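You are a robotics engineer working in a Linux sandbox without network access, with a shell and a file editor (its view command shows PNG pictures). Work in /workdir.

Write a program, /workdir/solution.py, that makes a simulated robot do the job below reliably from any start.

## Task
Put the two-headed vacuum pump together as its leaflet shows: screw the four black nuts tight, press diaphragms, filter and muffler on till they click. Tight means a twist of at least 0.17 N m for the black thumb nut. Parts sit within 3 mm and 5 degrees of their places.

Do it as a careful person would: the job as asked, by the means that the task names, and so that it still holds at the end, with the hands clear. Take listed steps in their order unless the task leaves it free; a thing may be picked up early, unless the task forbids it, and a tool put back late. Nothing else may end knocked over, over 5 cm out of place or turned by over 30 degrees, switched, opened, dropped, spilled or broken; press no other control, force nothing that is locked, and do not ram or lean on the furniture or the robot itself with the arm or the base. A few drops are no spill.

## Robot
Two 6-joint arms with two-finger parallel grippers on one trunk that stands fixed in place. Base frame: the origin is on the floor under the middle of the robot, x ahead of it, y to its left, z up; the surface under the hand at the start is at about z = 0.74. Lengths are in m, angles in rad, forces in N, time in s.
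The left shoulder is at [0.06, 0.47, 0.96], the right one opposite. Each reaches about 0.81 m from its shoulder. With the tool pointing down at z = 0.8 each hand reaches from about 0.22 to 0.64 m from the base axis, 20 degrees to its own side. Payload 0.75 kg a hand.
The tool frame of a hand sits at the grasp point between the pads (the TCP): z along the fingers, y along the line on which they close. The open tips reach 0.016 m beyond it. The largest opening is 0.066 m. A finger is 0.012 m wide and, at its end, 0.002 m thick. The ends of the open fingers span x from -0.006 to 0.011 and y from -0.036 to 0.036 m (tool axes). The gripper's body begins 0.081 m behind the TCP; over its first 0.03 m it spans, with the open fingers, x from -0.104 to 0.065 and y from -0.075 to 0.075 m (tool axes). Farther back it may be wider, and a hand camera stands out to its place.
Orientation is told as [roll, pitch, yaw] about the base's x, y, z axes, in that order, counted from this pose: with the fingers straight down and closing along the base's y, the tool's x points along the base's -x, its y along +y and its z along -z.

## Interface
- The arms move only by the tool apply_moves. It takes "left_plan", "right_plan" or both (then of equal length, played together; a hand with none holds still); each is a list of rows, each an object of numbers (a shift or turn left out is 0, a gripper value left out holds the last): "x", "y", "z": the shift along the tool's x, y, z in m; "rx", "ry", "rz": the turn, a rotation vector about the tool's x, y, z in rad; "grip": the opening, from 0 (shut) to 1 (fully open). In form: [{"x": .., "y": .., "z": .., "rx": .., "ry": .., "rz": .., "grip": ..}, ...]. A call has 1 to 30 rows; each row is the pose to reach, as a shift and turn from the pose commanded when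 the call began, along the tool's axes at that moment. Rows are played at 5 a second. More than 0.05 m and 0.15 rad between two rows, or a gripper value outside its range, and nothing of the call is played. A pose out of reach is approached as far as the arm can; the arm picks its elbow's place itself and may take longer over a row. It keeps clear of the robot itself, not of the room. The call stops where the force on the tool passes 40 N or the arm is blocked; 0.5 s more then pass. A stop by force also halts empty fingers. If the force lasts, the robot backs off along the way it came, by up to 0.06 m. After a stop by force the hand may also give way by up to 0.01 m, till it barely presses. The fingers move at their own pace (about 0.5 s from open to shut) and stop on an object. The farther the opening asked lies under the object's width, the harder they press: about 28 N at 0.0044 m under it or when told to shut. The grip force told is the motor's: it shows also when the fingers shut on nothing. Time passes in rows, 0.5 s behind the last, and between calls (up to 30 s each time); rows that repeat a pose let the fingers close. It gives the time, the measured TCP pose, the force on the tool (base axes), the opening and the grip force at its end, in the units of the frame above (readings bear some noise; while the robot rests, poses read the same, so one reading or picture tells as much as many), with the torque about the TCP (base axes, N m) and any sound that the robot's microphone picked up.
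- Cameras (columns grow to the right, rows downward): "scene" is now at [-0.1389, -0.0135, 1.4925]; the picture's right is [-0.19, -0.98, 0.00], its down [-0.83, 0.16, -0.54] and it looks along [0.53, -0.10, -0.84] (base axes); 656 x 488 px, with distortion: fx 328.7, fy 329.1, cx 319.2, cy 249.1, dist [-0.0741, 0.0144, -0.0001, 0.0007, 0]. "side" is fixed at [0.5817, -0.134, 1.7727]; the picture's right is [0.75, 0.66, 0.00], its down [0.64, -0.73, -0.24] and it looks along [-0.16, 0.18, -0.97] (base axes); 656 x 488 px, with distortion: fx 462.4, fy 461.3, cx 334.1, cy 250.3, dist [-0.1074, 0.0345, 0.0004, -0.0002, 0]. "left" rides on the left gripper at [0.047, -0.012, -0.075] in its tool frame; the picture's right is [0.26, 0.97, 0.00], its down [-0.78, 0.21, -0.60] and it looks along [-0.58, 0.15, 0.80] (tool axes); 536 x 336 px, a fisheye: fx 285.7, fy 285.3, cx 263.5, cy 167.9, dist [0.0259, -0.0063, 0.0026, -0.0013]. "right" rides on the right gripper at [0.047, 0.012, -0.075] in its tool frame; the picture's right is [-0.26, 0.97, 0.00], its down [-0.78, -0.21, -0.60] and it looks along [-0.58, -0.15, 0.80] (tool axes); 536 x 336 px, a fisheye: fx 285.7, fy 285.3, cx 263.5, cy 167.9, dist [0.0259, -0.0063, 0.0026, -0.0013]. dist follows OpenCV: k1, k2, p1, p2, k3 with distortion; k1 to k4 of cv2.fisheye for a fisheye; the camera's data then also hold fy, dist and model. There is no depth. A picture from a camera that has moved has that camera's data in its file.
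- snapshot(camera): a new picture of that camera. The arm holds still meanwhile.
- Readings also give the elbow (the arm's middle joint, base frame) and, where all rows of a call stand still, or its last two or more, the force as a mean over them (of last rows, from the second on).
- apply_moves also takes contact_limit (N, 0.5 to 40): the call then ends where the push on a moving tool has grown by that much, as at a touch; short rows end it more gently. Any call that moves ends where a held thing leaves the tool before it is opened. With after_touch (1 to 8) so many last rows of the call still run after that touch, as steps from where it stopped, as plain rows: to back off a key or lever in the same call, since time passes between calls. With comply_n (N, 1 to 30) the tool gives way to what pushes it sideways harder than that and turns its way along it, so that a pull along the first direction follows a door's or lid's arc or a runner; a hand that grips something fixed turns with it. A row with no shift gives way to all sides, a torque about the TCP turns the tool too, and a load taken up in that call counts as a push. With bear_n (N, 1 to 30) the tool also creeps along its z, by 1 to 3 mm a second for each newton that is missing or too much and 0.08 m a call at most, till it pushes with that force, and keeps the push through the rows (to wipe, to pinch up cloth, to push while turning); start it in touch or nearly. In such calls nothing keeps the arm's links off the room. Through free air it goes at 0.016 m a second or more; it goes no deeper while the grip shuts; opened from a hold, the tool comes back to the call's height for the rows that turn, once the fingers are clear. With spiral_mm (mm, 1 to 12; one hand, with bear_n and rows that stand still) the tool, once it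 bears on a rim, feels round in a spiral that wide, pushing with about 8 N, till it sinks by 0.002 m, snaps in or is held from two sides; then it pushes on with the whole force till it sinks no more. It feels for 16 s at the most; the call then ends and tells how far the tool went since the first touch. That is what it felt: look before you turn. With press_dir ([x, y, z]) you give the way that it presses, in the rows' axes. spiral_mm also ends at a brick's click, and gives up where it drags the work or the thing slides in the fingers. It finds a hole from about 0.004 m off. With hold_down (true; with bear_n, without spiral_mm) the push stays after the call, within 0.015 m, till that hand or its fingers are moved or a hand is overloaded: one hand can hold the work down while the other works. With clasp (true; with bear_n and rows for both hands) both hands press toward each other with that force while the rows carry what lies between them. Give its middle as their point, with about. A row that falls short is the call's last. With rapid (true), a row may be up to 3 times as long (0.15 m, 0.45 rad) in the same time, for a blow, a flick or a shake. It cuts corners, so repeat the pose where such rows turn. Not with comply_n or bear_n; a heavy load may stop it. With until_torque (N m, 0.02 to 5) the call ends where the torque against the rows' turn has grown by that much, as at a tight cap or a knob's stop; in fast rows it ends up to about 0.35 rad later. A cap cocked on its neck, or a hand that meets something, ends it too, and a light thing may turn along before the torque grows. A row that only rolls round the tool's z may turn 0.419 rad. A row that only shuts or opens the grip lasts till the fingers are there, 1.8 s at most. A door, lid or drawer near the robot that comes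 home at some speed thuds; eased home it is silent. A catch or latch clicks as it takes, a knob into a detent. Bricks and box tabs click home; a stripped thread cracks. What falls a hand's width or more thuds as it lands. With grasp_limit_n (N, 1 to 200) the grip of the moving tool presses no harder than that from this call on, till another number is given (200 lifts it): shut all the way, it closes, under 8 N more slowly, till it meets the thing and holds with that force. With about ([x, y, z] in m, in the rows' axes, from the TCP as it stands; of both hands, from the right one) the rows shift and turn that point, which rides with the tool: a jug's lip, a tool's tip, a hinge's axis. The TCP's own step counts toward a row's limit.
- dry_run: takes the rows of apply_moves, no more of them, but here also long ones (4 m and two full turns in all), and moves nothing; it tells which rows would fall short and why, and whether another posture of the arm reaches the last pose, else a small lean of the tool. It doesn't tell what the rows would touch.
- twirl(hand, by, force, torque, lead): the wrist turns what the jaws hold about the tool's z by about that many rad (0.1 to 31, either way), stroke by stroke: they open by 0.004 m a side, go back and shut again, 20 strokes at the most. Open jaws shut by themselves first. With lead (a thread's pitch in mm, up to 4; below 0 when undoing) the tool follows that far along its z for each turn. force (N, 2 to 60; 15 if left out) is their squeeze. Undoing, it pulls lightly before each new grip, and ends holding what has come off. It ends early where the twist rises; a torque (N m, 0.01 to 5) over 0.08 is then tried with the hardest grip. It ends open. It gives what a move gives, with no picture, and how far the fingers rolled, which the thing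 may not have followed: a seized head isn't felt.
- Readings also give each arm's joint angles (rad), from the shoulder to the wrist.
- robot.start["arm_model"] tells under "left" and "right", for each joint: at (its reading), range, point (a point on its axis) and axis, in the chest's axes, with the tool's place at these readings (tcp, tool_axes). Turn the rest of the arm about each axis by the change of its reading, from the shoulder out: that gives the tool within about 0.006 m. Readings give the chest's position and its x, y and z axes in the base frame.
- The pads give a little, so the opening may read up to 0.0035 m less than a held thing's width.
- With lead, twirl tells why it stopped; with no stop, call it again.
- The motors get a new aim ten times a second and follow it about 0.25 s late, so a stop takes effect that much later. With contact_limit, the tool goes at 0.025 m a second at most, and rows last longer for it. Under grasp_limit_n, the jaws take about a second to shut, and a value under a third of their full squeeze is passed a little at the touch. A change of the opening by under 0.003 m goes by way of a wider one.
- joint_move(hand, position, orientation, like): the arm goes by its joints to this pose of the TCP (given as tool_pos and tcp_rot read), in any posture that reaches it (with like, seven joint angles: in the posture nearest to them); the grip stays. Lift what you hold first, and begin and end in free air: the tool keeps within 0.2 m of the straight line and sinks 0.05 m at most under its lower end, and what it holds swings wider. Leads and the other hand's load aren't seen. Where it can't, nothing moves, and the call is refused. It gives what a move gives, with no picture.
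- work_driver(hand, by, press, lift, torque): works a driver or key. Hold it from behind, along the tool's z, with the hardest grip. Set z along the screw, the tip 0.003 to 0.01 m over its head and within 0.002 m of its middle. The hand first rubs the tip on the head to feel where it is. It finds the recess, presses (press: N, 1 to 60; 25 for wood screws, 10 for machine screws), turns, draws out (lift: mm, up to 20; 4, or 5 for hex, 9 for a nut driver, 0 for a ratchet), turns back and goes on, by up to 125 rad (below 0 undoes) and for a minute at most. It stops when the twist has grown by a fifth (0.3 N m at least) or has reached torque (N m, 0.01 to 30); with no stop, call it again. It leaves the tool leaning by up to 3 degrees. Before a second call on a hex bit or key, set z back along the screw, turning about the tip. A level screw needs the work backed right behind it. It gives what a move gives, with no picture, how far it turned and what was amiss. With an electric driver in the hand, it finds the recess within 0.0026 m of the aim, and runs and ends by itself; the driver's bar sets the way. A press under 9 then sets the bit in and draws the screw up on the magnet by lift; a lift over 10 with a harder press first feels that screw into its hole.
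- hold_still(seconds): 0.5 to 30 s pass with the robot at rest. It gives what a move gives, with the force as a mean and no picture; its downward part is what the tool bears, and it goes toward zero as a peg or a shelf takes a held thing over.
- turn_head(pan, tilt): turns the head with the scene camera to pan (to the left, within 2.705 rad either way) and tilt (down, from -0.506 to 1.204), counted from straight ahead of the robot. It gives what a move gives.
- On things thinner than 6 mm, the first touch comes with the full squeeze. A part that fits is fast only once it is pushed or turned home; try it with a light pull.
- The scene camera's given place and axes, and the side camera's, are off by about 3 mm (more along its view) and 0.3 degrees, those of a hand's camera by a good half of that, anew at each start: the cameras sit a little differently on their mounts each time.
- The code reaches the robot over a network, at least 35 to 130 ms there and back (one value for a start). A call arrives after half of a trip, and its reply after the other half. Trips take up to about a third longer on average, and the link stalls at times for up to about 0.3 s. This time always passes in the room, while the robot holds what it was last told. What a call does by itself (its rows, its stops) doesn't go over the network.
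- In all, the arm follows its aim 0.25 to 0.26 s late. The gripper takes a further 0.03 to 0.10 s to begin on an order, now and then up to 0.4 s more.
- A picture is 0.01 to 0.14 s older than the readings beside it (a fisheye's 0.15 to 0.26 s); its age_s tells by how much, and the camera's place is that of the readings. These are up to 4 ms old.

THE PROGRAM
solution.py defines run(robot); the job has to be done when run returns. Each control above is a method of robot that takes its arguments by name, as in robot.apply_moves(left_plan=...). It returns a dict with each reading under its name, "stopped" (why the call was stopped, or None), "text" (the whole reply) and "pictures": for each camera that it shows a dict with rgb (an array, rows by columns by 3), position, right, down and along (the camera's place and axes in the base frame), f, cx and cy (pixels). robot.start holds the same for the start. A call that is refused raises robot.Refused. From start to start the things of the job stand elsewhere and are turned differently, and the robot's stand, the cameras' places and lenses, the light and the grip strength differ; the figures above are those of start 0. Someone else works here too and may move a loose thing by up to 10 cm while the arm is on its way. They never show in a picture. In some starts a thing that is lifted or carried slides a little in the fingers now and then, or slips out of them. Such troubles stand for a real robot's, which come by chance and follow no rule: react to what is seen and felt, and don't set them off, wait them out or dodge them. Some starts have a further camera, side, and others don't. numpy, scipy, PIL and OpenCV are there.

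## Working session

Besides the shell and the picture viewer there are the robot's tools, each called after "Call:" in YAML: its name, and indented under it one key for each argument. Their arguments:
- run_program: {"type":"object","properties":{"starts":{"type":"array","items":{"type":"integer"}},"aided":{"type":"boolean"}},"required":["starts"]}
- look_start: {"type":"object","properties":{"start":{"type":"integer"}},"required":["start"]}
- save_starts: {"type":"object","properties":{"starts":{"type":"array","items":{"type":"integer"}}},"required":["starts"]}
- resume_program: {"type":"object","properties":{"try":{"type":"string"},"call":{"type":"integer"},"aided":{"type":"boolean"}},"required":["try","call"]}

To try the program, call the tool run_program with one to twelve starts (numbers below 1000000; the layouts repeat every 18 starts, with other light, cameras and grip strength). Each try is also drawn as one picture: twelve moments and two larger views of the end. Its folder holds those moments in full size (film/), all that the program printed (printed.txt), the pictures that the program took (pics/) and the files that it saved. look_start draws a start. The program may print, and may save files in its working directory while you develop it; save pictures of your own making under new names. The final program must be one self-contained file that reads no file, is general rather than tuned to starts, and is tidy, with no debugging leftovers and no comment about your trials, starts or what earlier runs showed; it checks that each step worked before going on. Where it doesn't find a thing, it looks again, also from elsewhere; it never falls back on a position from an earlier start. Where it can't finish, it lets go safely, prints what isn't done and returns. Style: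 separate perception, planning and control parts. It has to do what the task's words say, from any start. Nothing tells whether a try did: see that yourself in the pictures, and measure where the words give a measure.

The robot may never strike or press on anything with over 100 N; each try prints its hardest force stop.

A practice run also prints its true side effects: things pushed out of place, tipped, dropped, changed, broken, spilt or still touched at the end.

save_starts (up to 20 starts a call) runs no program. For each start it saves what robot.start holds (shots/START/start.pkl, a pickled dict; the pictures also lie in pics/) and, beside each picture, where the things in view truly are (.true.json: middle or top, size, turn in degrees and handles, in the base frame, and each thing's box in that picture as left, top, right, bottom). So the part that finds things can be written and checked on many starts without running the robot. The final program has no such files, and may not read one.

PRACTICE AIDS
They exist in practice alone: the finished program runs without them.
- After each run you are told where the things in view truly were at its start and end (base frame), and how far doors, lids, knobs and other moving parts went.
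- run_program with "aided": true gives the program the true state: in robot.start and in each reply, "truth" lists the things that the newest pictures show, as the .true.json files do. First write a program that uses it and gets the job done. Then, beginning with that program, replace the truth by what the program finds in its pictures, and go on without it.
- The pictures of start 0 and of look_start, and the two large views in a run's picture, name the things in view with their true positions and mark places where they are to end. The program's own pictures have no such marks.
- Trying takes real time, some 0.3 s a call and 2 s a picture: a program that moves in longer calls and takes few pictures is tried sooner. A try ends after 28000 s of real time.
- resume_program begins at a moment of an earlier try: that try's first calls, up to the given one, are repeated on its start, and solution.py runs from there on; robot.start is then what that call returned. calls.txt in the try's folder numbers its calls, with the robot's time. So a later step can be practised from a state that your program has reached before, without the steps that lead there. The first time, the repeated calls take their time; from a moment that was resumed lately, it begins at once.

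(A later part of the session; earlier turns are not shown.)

```bash
cd /workdir; cat src/d_perception.py
```

```text
# ======================================================================
# Perception
# ======================================================================

# How far a fit may move a part: one sigma of its three shifts and three turns.
GUESSED = np.array([8 * MM, 8 * MM, 0, 0, 0, 0.15])
LYING = np.array([2.5 * MM, 2.5 * MM, 0, 0, 0, 0.04])
TOSSED = np.array([15 * MM] * 3 + [0.15] * 3)
PROPPED = np.array([2.5 * MM] * 3 + [0.03] * 3)
STANDING = np.array([0.5 * MM, 0.5 * MM, 0, 0, 0, 0.003])
HELD = np.array([0.25 * MM, 0.25 * MM, 1.5 * MM, 0.007, 0.007, 0.015])
JOSTLED = np.array([0.5 * MM, 0.5 * MM, 1.5 * MM, 0.03, 0.03, 0.015])
THREADED = np.array([0.05 * MM, 0.05 * MM, 0.7 * MM, 0, 0, 0])
PLACED = np.array([0.5 * MM, 0.5 * MM, 2.0 * MM, 0.01, 0.01, 0.005])
FITTED = np.array([0.15 * MM, 0.15 * MM, 0, 0, 0, 0.002])

# How many pixels to either side an edge is sought, round by round.
WIDE, NARROW = (10, 6, 3, 2), (5, 3, 2)

# One finger, in the tool's axes from its pad: two convex pieces, and edges (from, to, outward, number of points).
FINGER_BLADE = np.array([[9, 0, 16.5], [-1, 0, 16.3], [9, 1.5, 16.3], [-20.5, 5, -43], [22, 5, -34.5],
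                         [21, 24.5, -41.5], [-21, 22, -45], [-23, 9, -76], [-22, 22, -75]]) * MM
FINGER_KNUCKLE = np.array([[16.5, 5, -32.5], [18.5, 24, -34], [21, 5.5, -40], [25.5, 28.5, -42], [23.5, 6, -46.5],
                           [28, 26, -50.5], [17, 7, -69], [21, 24, -74], [-20, 7, -75], [-20, 22, -75]]) * MM
FINGER_EDGES = (((-2.4, 0.3, 11.7), (-15.6, 3.7, -27.3), (-1, 0, 0), 20),
                ((9.4, 2.3, 13.7), (15.4, 12.1, -13.5), (1, 0, 0), 16),
                ((1.0, 0.0, 16.2), (8.0, 0.2, 16.7), (0, 0, 1), 4))


def finger_mask(lens, mount, opening, size, margin):
    """The pixels of a hand's picture that its fingers cover."""
    mask = np.zeros(size, np.uint8)
    share = np.linspace(0, 1, 5)[:, None, None]
    for corners in (FINGER_BLADE, FINGER_KNUCKLE):
        i, j = np.triu_indices(len(corners), 1)
        points = (corners[i] * share + corners[j] * (1 - share)).reshape(-1, 3) + [0, opening / 2, 0]
        for side in (1, -1):
            pixels = lens.project(mount.inv(points * [1, side, 1]))
            cv2.fillConvexPoly(mask, cv2.convexHull(np.round(pixels).astype(np.int32)), 1)
    return cv2.dilate(mask, cv2.getStructuringElement(cv2.MORPH_ELLIPSE, (2 * margin + 1,) * 2)) > 0


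def sample(image, pixels):
    """The image's values at these pixels, interpolated."""
    shape = pixels.shape[:-1]
    flat = pixels.reshape(-1, 2).astype(np.float32)
    count = len(flat)
    flat = np.vstack([flat, np.zeros((-count % 1024, 2), np.float32)]).reshape(-1, 1024, 2)
    values = cv2.remap(image, flat, None, cv2.INTER_LINEAR, borderMode=cv2.BORDER_REPLICATE)
    return values.reshape(-1, *image.shape[2:])[:count].reshape(shape + image.shape[2:])


def find_mount(pictures, mount, opening):
    """Where a hand's camera truly sits on the tool, from the outline of the dark, open fingers in its pictures."""
    lens = Lens(pictures[0])
    points, along, outward = np.hstack([
        (np.linspace(a, b, n) * MM + [0, opening / 2, 0], [np.subtract(b, a)] * n, [out] * n) * np.array([1, side, 1])
        for a, b, out, n in FINGER_EDGES for side in (1, -1)])
    images = [cv2.GaussianBlur(picture["rgb"].max(2).astype(np.float32), (0, 0), 0.8) for picture in pictures]
    for width, step, gap in ((7 * MM, 1 * MM, 3.0), (1 * MM, 0.2 * MM, 1.2)):
        pixels, ahead, outside = [lens.project(mount.inv(points + 1e-4 * unit(d))) for d in (0 * along, along, outward)]
        normal = unit(ahead - pixels)[:, ::-1] * [1, -1]
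        normal *= gap * np.sign(np.sum((outside - pixels) * normal, 1, keepdims=True))
        shifts = grid(*[(width, step)] * 3)
        pixels = lens.project(mount.inv(points - shifts[:, None]))
        score = sum(np.clip(sample(image, pixels + normal) - sample(image, pixels - normal), 0, 70).sum(1)
                    for image in images)
        mount = mount.shifted(shifts[score.argmax()])
    return mount


TONES = ("mat", "dark", "red", "blue", "sky", "brass", "light")
CHROMA = np.array([[0.274, 0.397], [0.335, 0.347], [0.56, 0.23], [0.19, 0.32], [0.18, 0.37], [0.45, 0.39]])
MAT, DARK, LIGHT = map(TONES.index, ("mat", "dark", "light"))
KIN = np.array([TONES.index({"light": "dark", "sky": "blue"}.get(name, name)) for name in TONES])


def tones_of(rgb):
    """Sorts balanced colours into the tones, by their shares of red and green and by their brightness."""
    total = rgb.sum(-1) + 1e-3
    tone = np.linalg.norm(rgb[..., None, :2] / total[..., None, None] - CHROMA, axis=-1).argmin(-1)
    tone[(tone == MAT) & (total < 220)] = DARK
    tone[(tone == DARK) & (total > 570)] = LIGHT
    return tone


class Body:
    """A frame with a pose in its parent (or in the room). spread is the covariance that the last fit left."""

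    def __init__(self, pose, parent=None):
        self.pose, self.parent, self.spread = pose, parent, np.zeros((6, 6))

    @property
    def place(self):
        return self.pose if self.parent is None else self.parent.place @ self.pose

    @property
    def lineage(self):
        return [self] + (self.parent.lineage if self.parent else [])

    def pixel_motion(self, motion, points):
        """How pixels move with this body's three shifts and three turns, given how they move with its points."""
        axes = self.parent.place.R if self.parent else np.eye(3)
        return np.concatenate([motion @ axes, np.cross((points - self.place.p)[:, None], motion) @ axes], -1)


class Camera(Body):
    """A camera. Its gain makes the green mat in the given picture come out in the mat's own colour."""

    def __init__(self, picture, pose, parent=None):
        super().__init__(pose, parent)
        rgb = picture["rgb"].reshape(-1, 3).astype(float)
        green = (rgb[:, 1] > 1.2 * rgb[:, 0]) & (rgb[:, 1] > 0.98 * rgb[:, 2]) & (rgb[:, 1] > 50)
        self.gain = PAINT["mat"] / np.median(rgb[green], 0) if green.mean() > 0.01 else np.ones(3)


class Item(Body):
    """A part. play is one sigma of each shift and turn (in the room's axes) by which a fit may move it.

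    edges and support tell how many of its edge points were last in view, and the share confirmed.
    """

    def __init__(self, kind, pose, play=LYING):
        super().__init__(pose)
        self.kind, self.shape, self.play = kind, kind.shape, play
        self.edges, self.support = 0, 0.0

    def attach(self, parent, play):
        self.pose, self.parent, self.play = (parent.place.inv @ self.place if parent else self.place), parent, play

    def come_to_rest(self):
        """Takes a loose part to lie flat on the mat where it nearly does, and else to be propped up."""
        self.play = PROPPED
        for stance in self.kind.stances:
            frame = self.pose @ stance.inv
            if frame.lean < 0.05 and frame.p[2] < TABLE + 4 * MM:
                self.pose, self.play = level([*frame.p[:2], TABLE], frame.yaw) @ stance, LYING

    def slack(self):
        """A square root of the covariance that its play amounts to; a round part doesn't turn about its axis."""
        root = np.kron(np.eye(2), self.parent.place.R.T if self.parent else np.eye(3)) * self.play
        if not self.kind.period:
            root[3:] -= np.outer(self.pose.R[:, 2], self.pose.R[:, 2]) @ root[3:]
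        return root


class View:
    """A picture, its camera, and the pixels that are blind."""

    def __init__(self, picture, camera, blind=None):
        self.rgb = picture["rgb"].astype(np.float32)
        self.smooth = cv2.GaussianBlur(self.rgb, (0, 0), 0.6)
        self.tones = tones_of(self.smooth * camera.gain)
        self.lens, self.camera = Lens(picture), camera
        self.clear = np.zeros(self.rgb.shape[:2], bool)
        self.clear[2:-2, 2:-2] = True
        if blind is not None:
            self.clear &= ~blind

    @property
    def eye(self):
        return self.camera.place.p

    def project(self, points):
        return self.lens.project(self.camera.place.inv(points))

    def rays(self, pixels):
        return self.lens.rays(pixels) @ self.camera.place.R.T

    def index(self, pixels):
        x, y = np.round(pixels[..., 0]).astype(int), np.round(pixels[..., 1]).astype(int)
        return np.clip(y, 0, self.clear.shape[0] - 1), np.clip(x, 0, self.clear.shape[1] - 1)

    def shows(self, pixels):
        return self.clear[self.index(pixels)]

    def on_plane(self, pixels, height):
        rays, eye = self.rays(pixels), self.eye
        return eye + rays * ((height - eye[2]) / np.minimum(rays[..., 2], -0.05))[..., None]


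def cast_scene(eye, items, rays, chord=0.0):
    """For rays from eye: the depth of the first hit, the item hit and the colour to expect."""
    depth, owner = np.full(len(rays), np.inf), np.full(len(rays), -1)
    colour = np.tile(PAINT["mat"], (len(rays), 1))
    for index, item in enumerate(items):
        pose = item.place
        towards = pose(item.shape.middle) - eye
        near = np.flatnonzero(towards @ towards - (rays @ towards) ** 2 < item.shape.radius ** 2)
        if len(near):
            d, which, face = item.shape.cast(pose.inv(eye), rays[near] @ pose.R, chord)
            first = d < depth[near]
            hit = near[first]
            depth[hit], owner[hit] = d[first], index
            colour[hit] = item.shape.colours[which[first], face[first]]
    return depth, owner, colour


class Edges:
    """The points on the items' edges that the view should show, and the change of colour across each.

    Edges between two black faces are left out: they hardly show.
    """

    def __init__(self, view, items, pitch=4.0):
        eye = view.eye
        points, tangents, owner = [np.zeros((0, 3))], [np.zeros((0, 3))], [np.zeros(0, int)]
        for index, item in enumerate(items):
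            pose = item.place
            spacing = pitch * np.linalg.norm(pose(item.shape.middle) - eye) / view.lens.focal[0]
            p, t = item.shape.outline(pose.inv(eye), spacing)
            points.append(pose(p))
            tangents.append(t @ pose.R.T)
            owner.append(np.full(len(p), index))
        points, tangents, owner = np.vstack(points), np.vstack(tangents), np.concatenate(owner)
        pixels = view.project(points)
        ahead = unit(points - eye) @ view.camera.place.R[:, 2] > 0.3
        keep = np.flatnonzero(view.shows(pixels) & ahead)
        reach = np.linalg.norm(points[keep] - eye, axis=1)
        keep = keep[cast_scene(eye, items, unit(points[keep] - eye), 0.05 * MM)[0] > reach - 0.6 * MM]
        self.view, self.points, self.owner, self.pixels = view, points[keep], owner[keep], pixels[keep]
        self.along = unit(view.project(self.points + tangents[keep] * 1e-4) - self.pixels)
        self.normal = self.along[:, ::-1] * [1, -1]
        self.change = np.zeros((len(keep), 3))
        if len(keep):
            beside = np.vstack([self.pixels + 1.2 * self.normal, self.pixels - 1.2 * self.normal])
            colour = cast_scene(eye, items, view.rays(beside))[2]
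            self.change = colour[:len(keep)] - colour[len(keep):]
            black = (colour.max(1) > PAINT["hole"].max()) & (colour.max(1) <= PAINT["black"].max())
            self.keep(~black.reshape(2, -1).all(0))

    def keep(self, chosen):
        for name in ("points", "owner", "pixels", "along", "normal", "change"):
            setattr(self, name, getattr(self, name)[chosen])

    def strength(self, gradient):
        """How well colour gradients (point, candidate, rgb) across the edges agree with the expected change."""
        size = np.linalg.norm(self.change, axis=1)[:, None]
        signed = np.einsum("nkc,nc->nk", gradient, unit(self.change))
        plain = np.linalg.norm(gradient, axis=-1)
        return np.where(size > 110, np.maximum(signed, 0), np.maximum(signed, 0.7 * plain))

    def match(self, width):
        """The offset along each normal to the likeliest edge in the picture, and its weight."""
        if not len(self.owner):
            return np.zeros(0), np.zeros(0)
        steps = np.arange(-width - 1.0, width + 1.01, 0.5)
        line = self.pixels[:, None] + steps[None, :, None] * self.normal[:, None]
        profile = sum(sample(self.view.smooth, line + s * self.along[:, None]) for s in (-1.0, 0.0, 1.0)) / 3
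        strength = self.strength(profile[:, 2:] - profile[:, :-2])
        left, mid, right, offsets = strength[:, :-2], strength[:, 1:-1], strength[:, 2:], steps[2:-2]
        peak = (mid >= left) & (mid > right) & (mid > 3.0) & self.view.shows(line[:, 2:-2])
        score = peak * np.sqrt(np.minimum(mid, 60)) * np.exp(-(offsets / width) ** 2)
        rows, best = np.arange(len(score)), score.argmax(1)
        left, mid, right = left[rows, best], mid[rows, best], right[rows, best]
        offset = offsets[best] + 0.25 * (left - right) / np.minimum(left - 2 * mid + right, -1e-6)
        found = score[rows, best] > 0
        return np.where(found, offset, 0.0), found * np.minimum(mid / 20, 1.0)

    def motion(self, items, bodies):
        """How each pixel moves as each body moves: (point, 2, body, 6)."""
        view = self.view
        slope = np.stack([view.project(self.points + d) - self.pixels for d in np.eye(3) * 1e-5], -1) / 1e-5
        result = np.zeros((len(self.owner), 2, len(bodies), 6))
        for index, body in enumerate(bodies):
            sign = (np.array([body in item.lineage for item in items], int) - (body in view.camera.lineage))[self.owner]
            own = sign != 0
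            result[own, :, index] = body.pixel_motion(slope[own], self.points[own]) * sign[own, None, None]
        return result


def fit(view, items, slacks, searches=(6, 3, 2)):
    """Adjusts bodies till the items' edges agree with the picture.

    slacks gives, for each body that may move, a square root of the covariance of its pose.
    searches: how many pixels to either side an edge is sought, round by round.
    """
    bodies, roots = list(slacks), np.array(list(slacks.values()))
    starts, state = [body.pose for body in bodies], np.zeros(6 * len(bodies))
    for search in searches:
        edges = Edges(view, items)
        offset, weight = edges.match(search)
        slope = np.einsum("nu,nubk->nbk", edges.normal, edges.motion(items, bodies))
        slope = np.einsum("nbk,bkj->nbj", slope, roots).reshape(len(offset), len(state))
        step = np.zeros(len(state))
        for width in np.geomspace(search * 0.7, max(0.5, search * 0.2), 5):
            w = weight / (1 + ((offset - slope @ step) / width) ** 2) ** 2
            spread = np.linalg.inv(slope.T @ (slope * w[:, None]) + np.eye(len(state)))
            step = spread @ (slope.T @ (w * offset) - state)
        state += step
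        for index, (body, root) in enumerate(zip(bodies, roots)):
            own = slice(6 * index, 6 * index + 6)
            body.pose, body.spread = starts[index].moved(root @ state[own]), root @ spread[own, own] @ root.T
    confirmed = (weight > 0.2) & (np.abs(offset - slope @ step) < 1.0)
< truncated lines 296-320 >
... np.einsum("nuk,sk->nsu", edges.motion(items, [body])[:, :, 0], steps)
    soft, across = cv2.GaussianBlur(view.rgb, (0, 0), 1.3), 1.5 * edges.normal[:, None]
    strength = edges.strength(sample(soft, pixels + across) - sample(soft, pixels - across))
    score = np.where(view.shows(pixels), np.sqrt(np.minimum(strength, 70)), 2.0).sum(0)
    body.pose = body.pose.moved(steps[score.argmax()])


def grid(*ranges):
    """All combinations of values; each range is (half its width, its step)."""
    axes = [np.arange(-round(width / step), round(width / step) + 1) * step for width, step in ranges]
    return np.stack(np.meshgrid(*axes, indexing="ij"), -1).reshape(-1, len(ranges))


def sweep_aim(view, items, body, angle):
    """Finds the aim of the camera that this body carries, when it may be off by this angle."""
    turns = grid((angle, 0.009), (angle, 0.009), (angle * 0.6, 0.035)) @ view.camera.place.R.T
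    scan(view, items, body, np.hstack([np.cross(view.eye - body.pose.p, turns), turns]))


class Likeness:
    """How far a picture bears out an item's colours.

    seen: the share of it, and of the pixels round it, that should show. inside: how well it has its colours there.
    around: the share of the pixels round it that don't have its tone. ground: the share of them that show the mat.
    """

    def __init__(self, view, item, items):
        self.seen = self.inside = self.around = self.ground = 0.0
        shape, eye, size = item.shape, view.eye, np.array(view.clear.shape[::-1])
        if unit(item.place(shape.middle) - eye) @ view.camera.place.R[:, 2] < 0.5:
            return
        corners = view.project(item.place(shape.middle + grid(*[(1, 1)] * 3) * (shape.high - shape.low) / 2))
        low, high = np.maximum(corners.min(0), -80), np.minimum(corners.max(0), size + 80)
        if np.any(high <= low):
            return
        step = int(np.sqrt(np.prod(high - low) / 2500)) + 1
        lattice = np.stack(np.meshgrid(*[np.arange(int(a) - 4 * step, b + 4 * step, step) for a, b in zip(low, high)]))
        pixels = lattice.reshape(2, -1).T
        rays = view.rays(pixels)
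        depth, _, colour = cast_scene(eye, [item], rays)
        free = view.shows(pixels) & (cast_scene(eye, [i for i in items if i is not item], rays)[0] >= depth)
        own = np.isfinite(depth)
        near, far = [cv2.dilate(own.reshape(lattice.shape[1:]).astype(np.uint8), np.ones((n, n))).ravel() > 0
                     for n in (3, 7)]
        if np.sum(own & free) * step ** 2 >= 25:
            blurred = cv2.GaussianBlur(colour.reshape(*lattice.shape[1:], 3), (0, 0), 1.2 / step).reshape(-1, 3)
            found, ring = KIN[view.tones[view.index(pixels)]], far & ~near
            right = (found == KIN[tones_of(colour)]) | ((found == KIN[tones_of(blurred)]) & (found != MAT))
            self.seen = np.mean(free[own | ring])
            self.inside = np.mean(np.where(right, 1.0, 0.4 * (found != MAT))[own & free])
            beside = np.append(found[ring & free], MAT)
            self.around, self.ground = np.mean(beside != KIN[TONES.index(item.kind.tone)]), np.mean(beside == MAT)

    @property
    def merit(self):
        return self.inside * self.around


def patches(view, chosen, height):
    """The patches of the chosen pixels, laid out at a height: (middle, length, heading) of each."""
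    mask = cv2.morphologyEx(chosen.astype(np.uint8), cv2.MORPH_OPEN, np.ones((2, 2)))
    contours, tree = cv2.findContours(mask, cv2.RETR_CCOMP, cv2.CHAIN_APPROX_NONE)
    found = []
    for number, contour in enumerate(contours):
        if len(contour) > 7 and tree[0, number, 3] < 0:
            middle, sides, angle = cv2.minAreaRect(view.on_plane(contour[:, 0] - 0.5, height)[:, :2].astype(np.float32))
            found.append((np.array(middle), max(sides), np.radians(angle + 90 * (sides[1] > sides[0]))))
    return found


def unexplained(view, items):
    """The pixels that show neither the mat nor a known item."""
    strange, covered = (view.tones != MAT) & view.clear, np.zeros(view.clear.shape, np.uint8)
    rows, columns = np.nonzero(strange)
    if len(rows):
        covered[rows, columns] = cast_scene(view.eye, items, view.rays(np.column_stack([columns, rows])))[1] >= 0
    return strange & ~cv2.dilate(covered, np.ones((5, 5))).astype(bool)


def guesses(view, kind, strange):
    """Poses at which a part of this kind may be lying."""
    def toned(*names):
        return patches(view, strange & np.isin(view.tones, list(map(TONES.index, names))), TABLE + kind.mark)

    if kind is DRIVE:
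        reds, blues = [[middle for middle, length, _ in toned(*names) if 0.02 < length < 0.1]
                       for names in (("red", "brass"), ("blue", "sky"))]
        return [level([*(red + blue) / 2, TABLE], np.arctan2(red[0] - blue[0], blue[1] - red[1])) @ Pose([0.05, 0, 0])
                for red in reds for blue in blues if abs(np.linalg.norm(red - blue) - 2 * BLOCK_Y * MM) < 0.02]
    deep, wide, height = kind.shape.high - kind.shape.low
    size, across = max(deep, wide), np.pi / 2 * (wide > deep)
    found = toned(kind.tone) + patches(view, strange, TABLE + min(kind.mark, height / 2))
    return [level([*middle, TABLE], heading + across + extra) @ stance for middle, length, heading in found
            for stance in kind.stances for extra in (0, np.pi)[:1 + (kind.period > np.pi or stance is ON_SIDE)]
            if 0.45 * size < length < 1.25 * size + 2.5 * height]


def detect(view, kind, poses, items):
    """The part of this kind that the picture shows best near one of these poses, or None."""
    best, best_merit = None, 0.0
    for pose in poses:
        item = Item(kind, pose, GUESSED)
        close = [other for other in items if np.linalg.norm(other.place.p - pose.p) < 0.3]
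        if Likeness(view, item, close).merit < 0.45:
            continue
        fit(view, close + [item], {item: item.slack()}, (5, 3, 2, 2))
        like = Likeness(view, item, close)
        merit = like.merit + 0.2 * item.support + 0.3 * like.ground
        plain = like.seen > 0.7 and like.inside > 0.57 and like.around > 0.8 and like.ground > 0.45
        if plain and item.support > 0.6 and merit > best_merit:
            best, best_merit = item, merit
    return best


SLANTS = [turn([x, y, 0]) for x, y in grid((1.0, 0.2), (1.0, 0.2)) if np.hypot(x, y) < 1.05]


def badge_pieces(view, tone, items):
    """The outlines of the largest patches of a tone that no known item accounts for."""
    mask, known = (KIN[view.tones] == TONES.index(tone)) & view.clear, np.zeros(view.clear.shape, np.uint8)
    if len(rows):
        colours = cast_scene(view.eye, items, view.rays(np.column_stack([columns, rows])))[2]
        known[rows, columns] = KIN[tones_of(colours)] == TONES.index(tone)
    mask = (mask & (cv2.dilate(known, np.ones((3, 3))) == 0)).astype(np.uint8)
    mask = cv2.morphologyEx(mask, cv2.MORPH_OPEN, np.ones((2, 2)))
    return sorted(cv2.findContours(mask, cv2.RETR_EXTERNAL, cv2.CHAIN_APPROX_SIMPLE)[0], key=cv2.contourArea)[-12:]


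def slanted_guesses(view, kind, outline):
    """The poses, near the camera, at which the badge of a part of this kind would show with this outline."""
    deep, wide, height = np.array(kind.badge[1:]) * MM
    rays, found = view.rays(outline[:, 0]), []
    for slant in (slant for slant in SLANTS if np.max(rays @ slant[:, 2]) < -0.2):
        flat = ((rays @ slant[:, :2]) / -(rays @ slant[:, 2:])).astype(np.float32)
        middle, sides, angle = cv2.minAreaRect(flat)
        if min(sides) > 0.04:
            depth = np.sqrt(deep * wide / np.prod(sides))
            heading = np.radians(angle + 90 * ((sides[1] > sides[0]) == (deep > wide)))
            pose = Pose(view.eye, slant) @ level(np.r_[middle, -1] * depth - height * UP, heading)
            misfit = abs(abs(np.log(sides[0] / sides[1])) - abs(np.log(deep / wide)))
            misfit += 1 - cv2.contourArea(flat) / np.prod(sides)
            if misfit < 0.4 and -0.025 < pose.p[2] - TABLE < 0.12 and np.linalg.norm(pose.p - view.eye) < 0.45:
                found.append((misfit, pose))
    return [pose @ level((0, 0, 0), extra) for _, pose in sorted(found, key=lambda each: each[0])[:12]
            for extra in np.arange(0, kind.period, np.pi)]


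def detect_propped(view, kind, items):
    """A flat part of this kind that has fallen and lies on other things, at any slant; or None."""
    pieces, found = badge_pieces(view, kind.badge[0], items) if kind.badge else [], []
    for pair in combinations_with_replacement(pieces, 2):
        for pose in slanted_guesses(view, kind, cv2.convexHull(np.vstack(pair))):
            item = Item(kind, pose, TOSSED)
            if Likeness(view, item, []).inside > 0.7:
                close = [other for other in items if np.linalg.norm(other.place.p - pose.p) < 0.2]
                fit(view, [item], {item: item.slack()}, (10, 6, 3))
                fit(view, close + [item], {item: item.slack()}, (4, 2, 2))
                like = Likeness(view, item, close)
                if item.support > 0.77 and like.inside > 0.9 and like.seen > 0.6:
                    found.append(item)
    return max(found, key=lambda item: item.support, default=None)


class Bench:
    """What is known of the parts, kept up from picture to picture. The drive is the landmark for all else."""

    def __init__(self):
        self.items, self.drive, self.origin = [], None, None
        self.overview, self.open_ground = None, None

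    def others(self, item):
        return [other for other in self.items if other is not item]

    def loose(self, kinds=PARTS):
        return [item for item in self.items if item.kind in kinds and item.parent is None]

    def missing(self, doubtful=()):
        counted = [item.kind for item in self.items if item not in doubtful]
        return [kind for kind in (DRIVE,) + PARTS if counted.count(kind) < kind.count]

    def backing(self):
        """The share of the edges of the drive, and of what is fitted to it, that the last picture confirmed."""
        pump = [item for item in self.items if self.drive in item.lineage]
        return (sum(item.support * item.edges for item in pump) + 30) / (sum(item.edges for item in pump) + 40)

    @property
    def astray(self):
        return self.backing() < 0.45 and self.drive.parent is None

    def track(self, view, carrier, root, searches):
        """Fits the parts and the camera's carrier to a picture; root is the slack of that carrier.

        Where the pump is poorly borne out, a wider search is tried as well, and the better fit is kept.
        """
        before, results = {body: body.pose for body in self.items + [carrier]}, []
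        for slack, widths in ((root, searches), (2 * root, WIDE)):
            for body, pose in before.items():
                body.pose = pose
            fit(view, self.items, {carrier: slack, **{item: item.slack() for item in self.items}}, widths)
            results.append((self.backing() - 0.05 * len(results), {body: dict(vars(body)) for body in before}))
            if self.backing() > 0.6:
                break
        for body, state in max(results, key=lambda result: result[0])[1].items():
            vars(body).update(state)
        for item in self.items:
            if item.support < 0.45 or item.edges < 10:
                item.pose = before[item]

    def seek_drive(self, view, reach, angle):
        """Seeks the drive this far round its known place, and keeps a place that the picture bears out clearly."""
        drive, before, backing = self.drive, self.drive.pose, self.backing()
        for share in (1.0, 0.3):
            steps = grid(*[(share * reach, share * reach / 12)] * 2, (share * angle, share * angle / 6))
            scan(view, self.items, drive, np.insert(steps, [2, 2, 2], 0.0, 1))
        fit(view, self.items, {drive: np.diag(GUESSED)})
        if self.backing() < max(0.6, backing + 0.2):
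            drive.pose = before
            fit(view, self.items, {drive: np.zeros((6, 6))}, (2,))

    def review(self, view):
        """Forgets the loose parts that the picture shows to be gone; looks for missing and doubtful ones."""
        for item in self.loose():
            if item.support < 0.7:
                like = Likeness(view, item, self.items)
                if like.seen > 0.75 and (like.inside < 0.5 or max(like.around, item.support) < 0.4):
                    self.items.remove(item)
        doubtful = [item for item in self.loose() if item.edges > 15 and item.support < 0.45]
        strange = None
        for kind in self.missing(doubtful):
            while kind in self.missing(doubtful) and (self.drive or kind is DRIVE):
                known = [item for item in self.items if item not in doubtful]
                strange = unexplained(view, known) if strange is None else strange
                item = (detect(view, kind, list(filter(self.within, guesses(view, kind, strange))), known)
                        or detect_propped(view, kind, known))
                if item is None or not self.within(item.pose):
                    break
                self.add(item, doubtful)
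                strange = None

    def reconsider(self, view, item):
        """Looks whether a loose part that fits the picture poorly is propped up on something."""
        propped = detect_propped(view, item.kind, self.others(item))
        if propped and np.linalg.norm(propped.pose.p - item.pose.p) < 0.05:
            item.pose, item.support = propped.pose, propped.support
            item.come_to_rest()

    def add(self, item, doubtful):
        """Takes in a newly found part, in the stead of any in its place, and of doubtful ones that are one too many."""
        item.come_to_rest()
        if item.kind is DRIVE:
            self.drive, self.origin, item.play = item, item.pose, STANDING
        for other in sorted(self.loose(), key=lambda other: span(other.place, item.place)):
            overlap = min(a.shape.distance(a.place.inv(b.place.p + MM * UP)) for a, b in ((item, other), (other, item)))
            surplus = other.kind is item.kind and other in doubtful and item.kind not in self.missing()
            if overlap < 5 * MM or surplus:
                self.items.remove(other)
        self.items.append(item)

    def within(self, pose):
        """Whether a place belongs to this kit's part of the bench."""
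        return 0.2 < pose.p[0] < 0.9 and abs(pose.p[1] - (self.drive.pose.p[1] if self.drive else 0.0)) < 0.44

    def map_ground(self, view):
        """Keeps, from a picture of the whole bench, where nothing but the mat and the known parts are."""
        other = cv2.morphologyEx(unexplained(view, self.items).astype(np.uint8), cv2.MORPH_OPEN, np.ones((2, 2)))
        self.overview, self.open_ground = view, view.clear & (other == 0)

    def on_mat(self, points):
        return self.open_ground[self.overview.index(self.overview.project(points))].all(-1)
```

```bash
cd /workdir; cat src/e_planning.py
```

```text
# ======================================================================
# Planning
# ======================================================================

JOINTS = [0, 1, 3, 4, 5, 6]  # the third of an arm's seven readings stays at zero
WRIST_TO_TCP = 0.2
EASY_REACH = 0.575
DROOP, HOVER = 13 * MM, 20 * MM
HOOK_HEIGHT, HOOK_PITCH = 6 * MM, 0.12
RELAY_COST, STROKE_COST, HARD = 6.0, 5.0, 19.0
PAD, HEEL = np.array([4.0, 0.0, 14.0]) * MM, np.array([9.0, 0.0, 16.4]) * MM
TILTS = np.radians(np.r_[8:48:4, 48:61:3])


class ArmModel:
    """An arm's kinematics, and a running estimate of how far its tool truly lies from where it is read.

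    That offset is taken as linear in errors of the joints, of the tool's mount and of the base, and in sag;
    a last term holds what is left, and fades as the hand moves on.
    """
    LEFTOVER = np.array([0.7 * MM] * 3 + [0.004] * 3)

    def __init__(self, start, side):
        model, chest = start["arm_model"][side], np.array(start["chest position"])
        self.zero, self.limits = np.array(model["at"])[JOINTS], np.array(model["range"])[JOINTS]
        self.points, self.axes = np.array(model["point"])[JOINTS] + chest, unit(np.array(model["axis"])[JOINTS])
        self.home = Pose(model["tcp"] + chest, orthonormal(np.array(model["tool_axes"]).T))
        self.shoulder = self.points[1]
        sigma = np.r_[[0.04] * 6, [0.03] * 4, [3 * MM] * 3, [0.01] * 3, [8 * MM] * 3, [0.015] * 3, self.LEFTOVER]
        self.errors, self.doubt = np.zeros(len(sigma)), np.diag(sigma ** 2)
        for q in ([0.3, 0.8, 0.8, 0, 1.1, 0], [0.8, 0.5, 1.2, 0, 1.4, 0.7], [0.8, 0.9, 0.7, 0, 1.0, 0]):
            shift = self.terms(*self.forward(np.array(q)))[:3]
            gain = self.doubt @ shift.T @ np.linalg.inv(shift @ self.doubt @ shift.T + np.eye(3) * (12 * MM) ** 2)
            self.doubt -= gain @ shift @ self.doubt

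    def forward(self, q):
        """The tool's pose as it would be read, and the Jacobian."""
        R, t, axes, points = np.eye(3), np.zeros(3), np.empty((6, 3)), np.empty((6, 3))
        for i, (axis, point) in enumerate(zip(self.axes, self.points)):
            axes[i], points[i] = R @ axis, R @ point + t
            R = R @ turn(axis * (q[i] - self.zero[i]))
            t = points[i] - R @ point
        pose = Pose(t, R) @ self.home
        return pose, np.vstack([np.cross(axes, pose.p - points).T, axes.T])

    @staticmethod
    def terms(pose, jacobian):
        sag = jacobian[:, 1:5] * jacobian[2, 1:5] * [1, 1, 4, 4]
        return np.hstack([jacobian, sag, np.kron(np.eye(2), pose.R), np.eye(6), np.eye(6)])

    def offset(self, q):
        """The step from the read pose to the true one, and its covariance."""
        terms = self.terms(*self.forward(q))
        return terms @ self.errors, terms @ self.doubt @ terms.T

    def learn(self, q, offset, spread):
        """Takes over what a picture has told of the offset."""
        terms = self.terms(*self.forward(q))
        before = terms @ self.doubt @ terms.T
        gain = self.doubt @ terms.T @ np.linalg.inv(before)
        self.errors = self.errors + gain @ (offset - terms @ self.errors)
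        self.doubt = self.doubt - gain @ (before - spread) @ gain.T

    def fade(self, travel):
        kept = np.r_[np.ones(len(self.errors) - 6), [np.exp(-travel / 0.12)] * 6]
        self.errors = self.errors * kept
        self.doubt = self.doubt * np.outer(kept, kept)
        self.doubt[-6:, -6:] += np.diag((1 - kept[-6:] ** 2) * self.LEFTOVER ** 2 + (0.12 * self.LEFTOVER) ** 2)

    def heading(self, point):
        return np.arctan2(point[1] - self.shoulder[1], point[0] - self.shoulder[0])

    def stretch(self, pose):
        return np.linalg.norm(pose.p - WRIST_TO_TCP * pose.R[:, 2] - self.shoulder)

    def drawn_in(self, pose):
        """This pose, leant as far as it takes to bring it within reach."""
        axis = unit(np.cross(pose.R[:, 2], pose.p - self.shoulder))
        for angle in np.arange(0, 1.0, 0.02):
            leant = pose.swung(pose.p, angle * axis)
            q = self.solve(leant)
            if q is not None and self.stretch(self.forward(q)[0]) < EASY_REACH + 0.01:
                return leant
        return pose

    def passage(self, start, end, pitch):
        """The poses, about this far apart, that the tool passes as the joints swing from start to end; or None."""
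        a, b = self.solve(start), self.solve(end)
        if a is None or b is None:
            return None
        count = int(max(span(start, end) / pitch, np.abs(b - a).max() / 0.08)) + 3
        return [self.forward(q)[0].moved(self.offset(q)[0]) for q in np.linspace(a, b, count)[1:-1]]

    def solve(self, target, guess=None, true=True):
        """The joint readings that put the tool at this pose (true, or as read) with elbow and wrist bent; or None."""
        if self.stretch(target) > 0.63:
            return None
        if guess is None:
            swing = (self.heading(target.p) - self.heading(self.home.p)) * self.axes[0, 2]
            guess = [self.zero[0] + swing, 0.7, 1.0, 0.0, 1.1, 0.0]
        q = np.array(guess, float)
        for _ in range(25):
            pose, jacobian = self.forward(q)
            miss = (pose.moved(self.terms(pose, jacobian) @ self.errors) if true else pose).step_to(target)
            if np.abs(miss).max() < 2e-5:
                q[5] = wrap(q[5])
                return q if np.all((q > self.limits[:, 0]) & (q < self.limits[:, 1])) else None
            step = np.linalg.solve(jacobian.T @ jacobian + 1e-6 * np.eye(6), jacobian.T @ miss)
            q += step * min(1.0, 0.5 / np.abs(step).max())
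            q[2], q[4] = max(q[2], 0.35), max(q[4], 0.1)
        return None

    def strain(self, target):
        """A cost for how awkward this pose is to the arm; infinite out of reach."""
        q = self.solve(target)
        if q is None:
            return np.inf
        stretch = self.stretch(self.forward(q)[0])
        excess = np.array([(stretch - EASY_REACH) / 0.01, (q[1] - self.limits[1, 1] + 0.08) / 0.03,
                           (abs(q[3]) - 1.1) / 0.25, (0.6 - q[4]) / 0.2])
        return np.inf if excess.max() > 1.75 else np.sum(np.maximum(excess, 0) ** 2)


def box_points(x, y, z, pitch):
    """Points over the faces of a box (mm)."""
    cells = np.stack(np.meshgrid(*[np.linspace(a, b, int((b - a) / pitch) + 2) for a, b in (x, y, z)]), -1)
    cells = cells.reshape(-1, 3)
    return cells[np.any((cells == cells.min(0)) | (cells == cells.max(0)), 1)] * MM


def hull_points(shape, pitch):
    """Points over the faces of the box round a shape, this many mm apart."""
    return box_points(*zip(shape.low / MM, shape.high / MM), pitch)


def finger_points():
    """Points over one finger, in the tool's axes from its pad."""
    slices = []
    for back in np.r_[0:36:3, 36:97:6]:
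        x = (max(-23, -1 - 0.34 * back), 9 + 0.25 * back if back < 50 else 28)
        slices.append(box_points(x, (0, min(28, 2.2 + 0.36 * back)), (16.4 - back, 16.4 - back), 4))
    return np.unique(np.vstack(slices), axis=0)


FINGER = finger_points()
HAND_BODY = np.vstack([box_points((-22, 22), (-75, 75), (-106, -81), 8), box_points((44, 66), (-24, 24), (-97, -77), 8),
                       box_points((-48, 22), (-22, 22), (-160, -106), 14),
                       box_points((-104, -60), (-22, 22), (-150, -105), 12),
                       box_points((-30, 30), (-30, 30), (-240, -160), 20)])
TRUNK = Shape([box((-200, 215), (-700, 700), (0, 845), "black")])
ROBOT_BASE = Item(Kind("robot's base", TRUNK, 1, "dark", 0, 0), Pose())


def finger_pair(opening):
    finger = FINGER + [0, opening / 2, 0]
    return np.vstack([finger, finger * [1, -1, 1]])


def gaps(points, obstacles, reach):
    """The least distance of the points from each obstacle that they come within reach of."""
    found = []
    for item in obstacles + [ROBOT_BASE]:
        local = item.place.inv(points)
        near = np.all((local > item.shape.low - reach) & (local < item.shape.high + reach), 1)
        if near.any():
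            found.append(item.shape.distance(local[near]).min())
    return found


def leeway(points, shift, obstacles, reach=0.02):
    """The least distance of the points from the obstacles while they are moved by shift, up to reach."""
    return min(gaps(np.vstack([points + share * shift for share in np.linspace(0, 1, 8)]), obstacles, reach) + [reach])


def crowding(tool, opening, obstacles):
    """A cost for how near the hand comes to other things; infinite where it would touch one."""
    fingers, body = finger_pair(opening), tool(HAND_BODY)
    ends = fingers[:, 2] > 3 * MM
    spare = np.r_[np.array(gaps(tool(fingers[ends]), obstacles, 0.01)) - 0.8 * MM,
                  np.array(gaps(tool(fingers[~ends]), obstacles, 0.01)) - 2.5 * MM,
                  np.array(gaps(body, obstacles, 0.015) + [body[:, 2].min() - TABLE]) - 6 * MM]
    return np.inf if spare.min() < 0 else np.sum((np.maximum(0.0, 6 * MM - spare) / (3 * MM)) ** 2)


def grip_pose(hold, tilt, heading):
    """The tool's pose in the frame of a part that it holds, leaning by tilt and pointing along heading."""
    R, contact = leaning((0, 0, 0), 0.0, tilt).R, PAD if hold.width else HEEL
    pose = level(hold.at, heading) @ Pose([-(R @ contact)[0], 0, hold.tips - (R @ HEEL)[2]], R)
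    return pose.swung(TUBE, [0, hold.roll, 0])


def backed_off(tool, distance):
    """The pose from which the hand comes to this one: above it and a little behind."""
    return tool.shifted(distance * unit(UP - tool.R[:, 2]))


def lean_cost(tilt, on_drive=False):
    """On the drive a steep lean costs more: the hand's camera then sees little of it."""
    return (tilt / 0.25) ** 2 + on_drive * (max(0.0, tilt - 0.7) / 0.045) ** 2


class Site:
    """A place at which an arm is to take a part up or put it down, with room to lift it by rise."""

    def __init__(self, model, pose, obstacles, rise=0.03):
        self.model, self.pose, self.rise = model, pose, rise
        self.obstacles = [item for item in obstacles if np.linalg.norm(item.place.p - pose.p) < 0.35]
        self.known = {}

    def cost(self, tool, opening):
        """How awkward it is to stand at this pose with the fingers open, and to come and go."""
        lifted = tool.shifted(self.rise * UP)
        if max(self.model.stretch(tool), self.model.stretch(lifted)) > EASY_REACH + 0.04:
            return np.inf
        cost = 0.0
        for term in (lambda: self.model.strain(tool), lambda: crowding(tool, opening, self.obstacles),
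                     lambda: self.model.strain(lifted),
                     lambda: crowding(backed_off(tool, 0.015), opening, self.obstacles)):
            if np.isfinite(cost):
                cost += term()
        return cost

    def options(self, hold, tilt):
        """The cost of each heading (in the part's frame) along which the hand can hold the part here."""
        if (hold, tilt) not in self.known:
            aside = wrap(hold.headings + self.pose.yaw - self.model.heading(self.pose.p))
            costs = {heading: 0.6 * angle ** 2 + self.cost(self.pose @ grip_pose(hold, tilt, heading), hold.opening)
                     for heading, angle in zip(hold.headings, aside) if abs(angle) < 1.4 or len(aside) == 2}
            self.known[hold, tilt] = {heading: cost for heading, cost in costs.items() if np.isfinite(cost)}
        return self.known[hold, tilt]

    def effort(self, hold):
        """The least cost of holding the part here, the lean's included."""
        least = np.inf
        for tilt in TILTS:
            if lean_cost(tilt) < least - 1:
                least = min([least] + [lean_cost(tilt) + cost for cost in self.options(hold, tilt).values()])
        return least


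class Transfer:
    """One carry of a part by one arm: the hold, the tool's pose in the part's frame, and where it is let go."""

    def __init__(self, cost, item, model, hold, grip, goal):
        self.cost, self.item, self.model, self.hold, self.grip = cost, item, model, hold, grip
        self.origin, self.goal = item.place, goal

    @property
    def is_relay(self):
        return self.goal.p[2] < TABLE + 0.01


def cheapest(plans):
    return min(filter(None, plans), key=lambda plan: plan.cost, default=None)


def easiest(pairs):
    """Those pairs of a site and a hold that an arm can manage, the easiest first."""
    efforts = {(site, hold): site.effort(hold) for site, hold in pairs}
    return sorted((pair for pair in efforts if efforts[pair] < np.inf), key=efforts.get)


def plan_transfer(item, hold, source, goal):
    """The best way to carry a part from one site to another with this hold, or None."""
    best = None
    sites = sorted((source, goal), key=lambda site: -len(site.known))
    for tilt in TILTS:
        least = lean_cost(tilt, goal.pose.p[2] > TABLE + 0.03) + 8 * (hold is not item.kind.holds[0])
        if best and best.cost < least + 1:
            break
        if all(site.options(hold, tilt) for site in sites):
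            for take, take_cost in source.options(hold, tilt).items():
                for give, give_cost in goal.options(hold, tilt).items():
                    cost = least + take_cost + give_cost
                    if (give == take or not item.kind.period) and (not best or cost < best.cost):
                        best = Transfer(cost, item, source.model, hold, grip_pose(hold, tilt, take),
                                        goal.pose @ level((0, 0, 0), give - take))
    return best


class Sweep(Site):
    """A site from which the held part is drawn along by pull."""

    def __init__(self, model, pose, obstacles, pull):
        super().__init__(model, pose, obstacles, HOVER)
        self.pull = pull

    def cost(self, tool, opening):
        cost = super().cost(tool, opening)
        if np.isinf(cost):
            return cost
        way = [tool.shifted(share * self.pull) for share in (0.3, 0.6, 1.0)]
        return cost + self.model.strain(way[-1]) + max(crowding(each, opening, self.obstacles) for each in way)


class Raking(Transfer):
    """A carry of the link pipe, whose far elbow is set down behind a part as a hook and draws it along by pull."""

    def __init__(self, carry, part, pull):
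        super().__init__(carry.cost, carry.item, carry.model, carry.hold, carry.grip, carry.goal)
        self.part, self.pull, self.hook = part, pull, -carry.hold.at


def sweeps(model, part, pull, obstacles):
    """The sites at which this arm may set the pipe down to draw a part along by pull, each with its hold."""
    back = np.arange(0.01, 0.09, MM)[:, None] * -unit(pull)
    behind = back[np.argmax(part.shape.distance(back @ part.place.R + MM * UP) > 12 * MM)]
    hook, sites = part.place.p + behind + HOOK_HEIGHT * UP, []
    for hold in BY_ELBOW:
        side = np.sign(hold.at[1])
        for heading in model.heading(hook) + np.radians(np.arange(-60, 61, 10)):
            pose = level(hook, heading + side * np.pi / 2) @ Pose(R=turn([side * HOOK_PITCH, 0, 0])) @ Pose(hold.at)
            if leeway(pose(hull_points(PIPE.shape, 5)), pull, obstacles) > 3 * MM:
                sites.append((Sweep(model, pose, obstacles, pull), hold))
    return sites


def likenesses(kind, pose):
    """The poses that are as good as this one to a part of this kind."""
    return [pose, pose @ level((0, 0, 0), np.pi)] if kind.period == np.pi else [pose]


def free_spots(bench, item, models, shunned=None):
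    """Poses with room to lay a part down, away from the shunned part; the handiest for these arms first."""
    size = (item.shape.high - item.shape.low)[:2] / (2 * MM)
    outline = box_points((-size[0] - 12, size[0] + 12), (-size[1] - 12, size[1] + 12), (0, 0), 12)
    places = np.pad(grid((0.165, 0.015), (0.32, 0.02)), ((0, 0), (0, 1))) + [0.445, 0.0, TABLE]
    if shunned:
        places = places[np.linalg.norm(places - shunned.place.p, axis=1) > 0.2]
    far = sum(np.maximum(0, np.linalg.norm((places - model.shoulder)[:, :2], axis=1) - 0.55) ** 2 for model in models)
    cramped = np.maximum(0, 0.33 - places[:, 0]) / 0.02
    handiness = far / 0.04 ** 2 + cramped ** 2 + np.linalg.norm(places - item.place.p, axis=1) / 0.15
    spots = []
    for yaw in (np.radians([0, -25, 25, -50, 50, -75, 75]) if item.kind.period else [0.0]):
        points = places[:, None] + level((0, 0, 0), yaw)(outline)
        room = np.min([other.shape.distance(other.place.inv(points + height * UP)).min(1)
                       - 0.03 * (other is bench.drive) for other in bench.others(item)
                       for height in (5 * MM, other.kind.mark)], 0)
        cost = handiness + np.maximum(0, 0.02 - room) / 0.005 + 2 * yaw ** 2
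        spots += [(cost[i], level(places[i], yaw)) for i in np.flatnonzero((room > 0) & bench.on_mat(points))]
    return [pose for _, pose in sorted(spots, key=lambda spot: spot[0])]


def elbow_room(drive_pose, place, shoulder):
    """How far the drive keeps, on average, from the last stretch of a hand's way to a place."""
    lane = place + np.linspace(0, 0.06, 7)[:, None] * unit((shoulder - place) * LEVEL) + 0.02 * UP
    return DRIVE.shape.distance(drive_pose.inv(lane)).mean()


class Errand:
    """The ways in which the arms can bring a loose part to one of its goals: sites, each with the hold to use."""

    def __init__(self, bench, item, goals, models):
        self.bench, self.item, self.goals, self.models = bench, item, goals, models
        self.obstacles = bench.others(item)
        self.sources = [Site(model, item.place, self.obstacles) for model in models]

    @classmethod
    def to_seat(cls, bench, item, seat, models):
        goals = [(Site(model, pose, bench.others(item), seat.mouth + HOVER - 6 * MM), item.kind.holds[0])
                 for model in models for pose in likenesses(item.kind, bench.drive.pose @ seat.pose)]
        return cls(bench, item, goals, models)

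    def direct(self):
        """The carry straight to a goal, or None."""
        return cheapest(plan_transfer(self.item, hold, source, goal)
                        for source in self.sources for goal, hold in self.goals if source.model is goal.model)

    def relay(self, shunned=None):
        """The carry to a spot on the mat from which the part can go on; its cost counts both carries."""
        item, relays = self.item, []
        takers = easiest((source, hold) for source in self.sources for hold in item.kind.holds)
        goals = easiest(self.goals)
        if not takers or not goals:
            return None
        spots = free_spots(self.bench, item, {takers[0][0].model, goals[0][0].model}, shunned)
        for count, spot in enumerate(spots[:60] + spots[60:660:5]):
            onward = {model: Site(model, spot, self.obstacles) for model in self.models}
            second = cheapest(plan_transfer(item, hold, onward[goal.model], goal) for goal, hold in goals)
            first = second and cheapest(plan_transfer(item, hold, source, Site(source.model, pose, self.obstacles))
                                        for source, hold in takers for pose in likenesses(item.kind, spot))
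            if first:
                first.cost += second.cost + RELAY_COST
                relays.append(first)
            if len(relays) == 5 or (relays and count > 80):
                break
        return cheapest(relays)

    def effort(self, obstacles):
        """How hard the part would be to take up among these obstacles."""
        return min(Site(source.model, source.pose, obstacles).effort(hold)
                   for source in self.sources for hold in self.item.kind.holds)

    def drive_shift(self):
        """Where the drive would leave the most room beside the part, without touching another."""
        drive, place = self.bench.drive, self.item.place.p
        shoulder = min((model.shoulder for model in self.models), key=lambda p: np.linalg.norm(p - place))
        foot = box_points(*zip(drive.shape.low[:2] / MM, drive.shape.high[:2] / MM), (3, 3), 8)
        best, best_worth = drive.pose, -np.inf
        for shift in grid((0.04, 0.005), (0.04, 0.005)):
            pose = self.bench.origin.shifted([*shift, 0])
            if np.hypot(*shift) < 0.041 and shift[0] <= 0:
                room = np.clip(gaps(pose(foot), self.bench.loose(), 0.04) + [0.04], 0, 0.04)
                worth = elbow_room(pose, place, shoulder) + 0.5 * shift[0] - 0.3 * np.sum(0.04 - room)
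                if room.min() > 4 * MM and worth > best_worth:
                    best, best_worth = pose, worth
        return best

    def pulls(self):
        """The free slides of the part that end with more room for a hand, each with that arm; the best first."""
        item, points, found = self.item, self.item.place(hull_points(self.item.shape, 8)), []
        for pull in np.pad(grid((0.06, 0.015), (0.14, 0.02)), ((0, 0), (0, 1))):
            room, place = leeway(points + 0.3 * pull, 0.7 * pull, self.obstacles), item.place.p + pull
            for model in self.models if room > 3 * MM and np.linalg.norm(pull) > 0.03 else ():
                beyond = max(0.0, np.linalg.norm((place - model.shoulder) * LEVEL) - 0.68)
                worth = min(elbow_room(self.bench.drive.pose, place, model.shoulder), 0.05) - beyond + 0.5 * room
                found.append((worth - 0.1 * np.linalg.norm(pull), model, pull + 0.015 * unit(pull)))
        return [(model, pull) for _, model, pull in sorted(found, key=lambda each: -each[0])]

    def raking(self):
        """The raking that brings the part within the hands' reach, or the carry of the pipe that prepares it."""
        bench, item, errands = self.bench, self.item, []
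        pipe = next((other for other in bench.loose([PIPE]) if other is not item), None)
        for model, pull in self.pulls()[:48] if pipe else ():
            goals = easiest(sweeps(model, item, pull, [other for other in self.obstacles if other is not pipe]))
            if goals and len(errands) < 10:
                errands.append(Errand(bench, pipe, goals, self.models))
                carry = errands[-1].direct()
                if carry:
                    return Raking(carry, item, pull)
        return next(filter(None, (errand.relay(item) for errand in errands[::4])), None)

    def shifting(self):
        """The slide of the drive that makes room beside the part, or None."""
        drive, loose, goal = self.bench.drive, self.bench.loose(), self.drive_shift()
        if np.linalg.norm(goal.p - drive.pose.p) < 0.01:
            return None
        return cheapest(plan_transfer(drive, hold, Site(model, drive.pose, loose), Site(model, goal, loose))
                        for model in self.models for hold in BY_BLOCK)

    def clearing(self):
        """The carry of a neighbour, or the slide of the drive, that makes the part easier to take up; or None."""
        bench, drive = self.bench, self.bench.drive
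        gains = {other: self.effort([each for each in self.obstacles if each is not other]) for other in bench.loose()
                 if 0 < np.linalg.norm(other.place.p - self.item.place.p) < 0.17}
        gains[drive] = self.effort([each for each in self.obstacles if drive not in each.lineage]
                                   + [Item(DRIVE, self.drive_shift())])
        other = min(gains, key=gains.get)
        if gains[other] >= self.effort(self.obstacles) - RELAY_COST:
            return None
        return self.shifting() if other is drive else self.removal(other, self.item)

    def removal(self, other, shunned):
        """The carry of another part to a spot well away from the shunned one, or None."""
        return Errand.to_seat(self.bench, other, nearest_seat(self.bench, other), self.models).relay(shunned)

    def opening_up(self):
        """The slide of the drive that makes room for raking; first the pipe is carried off, if that would hem it in."""
        drive = self.bench.drive
        near = [pipe for pipe in self.bench.loose([PIPE]) if np.linalg.norm(pipe.place.p - drive.place.p) < 0.14]
        return (near and self.removal(near[0], drive)) or self.shifting()


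def nearest_seat(bench, item):
    return min((seat for seat in SEATS if seat.kind is item.kind),
               key=lambda seat: np.linalg.norm(bench.drive.pose(seat.pose.p) - item.place.p))


def plan_fetch(bench, item, seat, models, detour=False):
    """The next carry that helps a loose part to its seat: there, to a handier spot, or of something in its way."""
    errand = Errand.to_seat(bench, item, seat, models)
    plan = (detour and errand.relay()) or errand.direct()
    if not plan or plan.cost > 2 * RELAY_COST:
        plan = cheapest([plan, errand.relay()])
    if not plan or (plan.cost > HARD and errand.effort(errand.obstacles) > 0.8 * HARD):
        plan = errand.clearing() or plan
    return plan or errand.raking() or errand.opening_up()


def plan_push(bench, item, touch, models):
    """The best way to set the closed fingertips on a spot of a fitted part, or None."""
    sites = [Site(model, level(item.place.p, item.place.yaw), bench.others(item), 0.015) for model in models]
    return cheapest(plan_transfer(item, touch, site, site) for site in sites)


class Strokes:
    """How an arm turns a nut: leaning by tilt, it swings clockwise from the heading first to the heading last.

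    advance: how far one stroke brings a free nut down.
    """

    def __init__(self, model, tilt, first, last):
        self.model, self.grip, self.first, self.last = model, grip_pose(NUT.holds[0], tilt, 0.0), first, last
        self.width = first - last
        self.cost, self.advance = 2.5 * tilt - self.width, PITCH * (self.width - 0.12) / (2 * np.pi)

    def needed(self, height):
        """How many strokes surely bring a nut down by this height; each may lose turn as the pads find its flats."""
        return int(2 * np.pi * height / PITCH / max(self.width - 0.33, self.width / 2)) + 1

    def tool_at(self, nut, heading):
        return level(nut.place.p, heading) @ self.grip


def plan_strokes(bench, nut, seat, models):
    """The widest and most upright strokes with which a hand can turn this nut all the way down, or None."""
    hold, headings, plans = NUT.holds[0], np.radians(np.arange(-72, 73, 4)), []
    for model in models:
        pose = level(bench.drive.pose(seat.pose.p), model.heading(nut.place.p))
        site = Site(model, pose, bench.others(nut), THREAD)
        for tilt in TILTS[:9]:
            tools = [pose @ grip_pose(hold, tilt, heading) for heading in headings]
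            easy = np.r_[False, [site.cost(tool, hold.opening) < STROKE_COST for tool in tools], False]
            plans += [Strokes(model, tilt, pose.yaw + headings[high - 1], pose.yaw + headings[low])
                      for low, high in np.flatnonzero(np.diff(easy)).reshape(-1, 2) if high - low > 5]
    return cheapest(plans)


def plan_route(model, start, end, opening, load, obstacles):
    """The poses over start and over end between which the hand can swing by its joints, as low as there is room.

    load is the part that it carries, or None. Room is kept below, since the arm sags and a load may slide.
    """
    points = np.vstack([finger_pair(opening), HAND_BODY])[::2]
    if load:
        points = np.vstack([points, load.pose(hull_points(load.shape, 5))])

    def raised(tool, height):
        rise = max(0.0, height - tool(points)[:, 2].min())
        return model.drawn_in(tool.shifted(rise * UP - 0.25 * rise * unit(tool.R[:, 2] * LEVEL)))

    def room(tool):
        return min(gaps(np.vstack([tool(points), tool(points) - DROOP * UP]), obstacles, 8 * MM) + [8 * MM])

    margin = np.clip(min(room(start), room(end)) - MM, 3 * MM, 6 * MM)
    for height in TABLE + np.arange(0.025 if load else 0.055, 0.17, 0.01):
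        way = raised(start, height), raised(end, height)
        passage = model.passage(*way, 8 * MM)
        if passage and all(tool(points)[:, 2].min() > TABLE + 0.02 and room(tool) > margin for tool in passage):
            break
    return way
```

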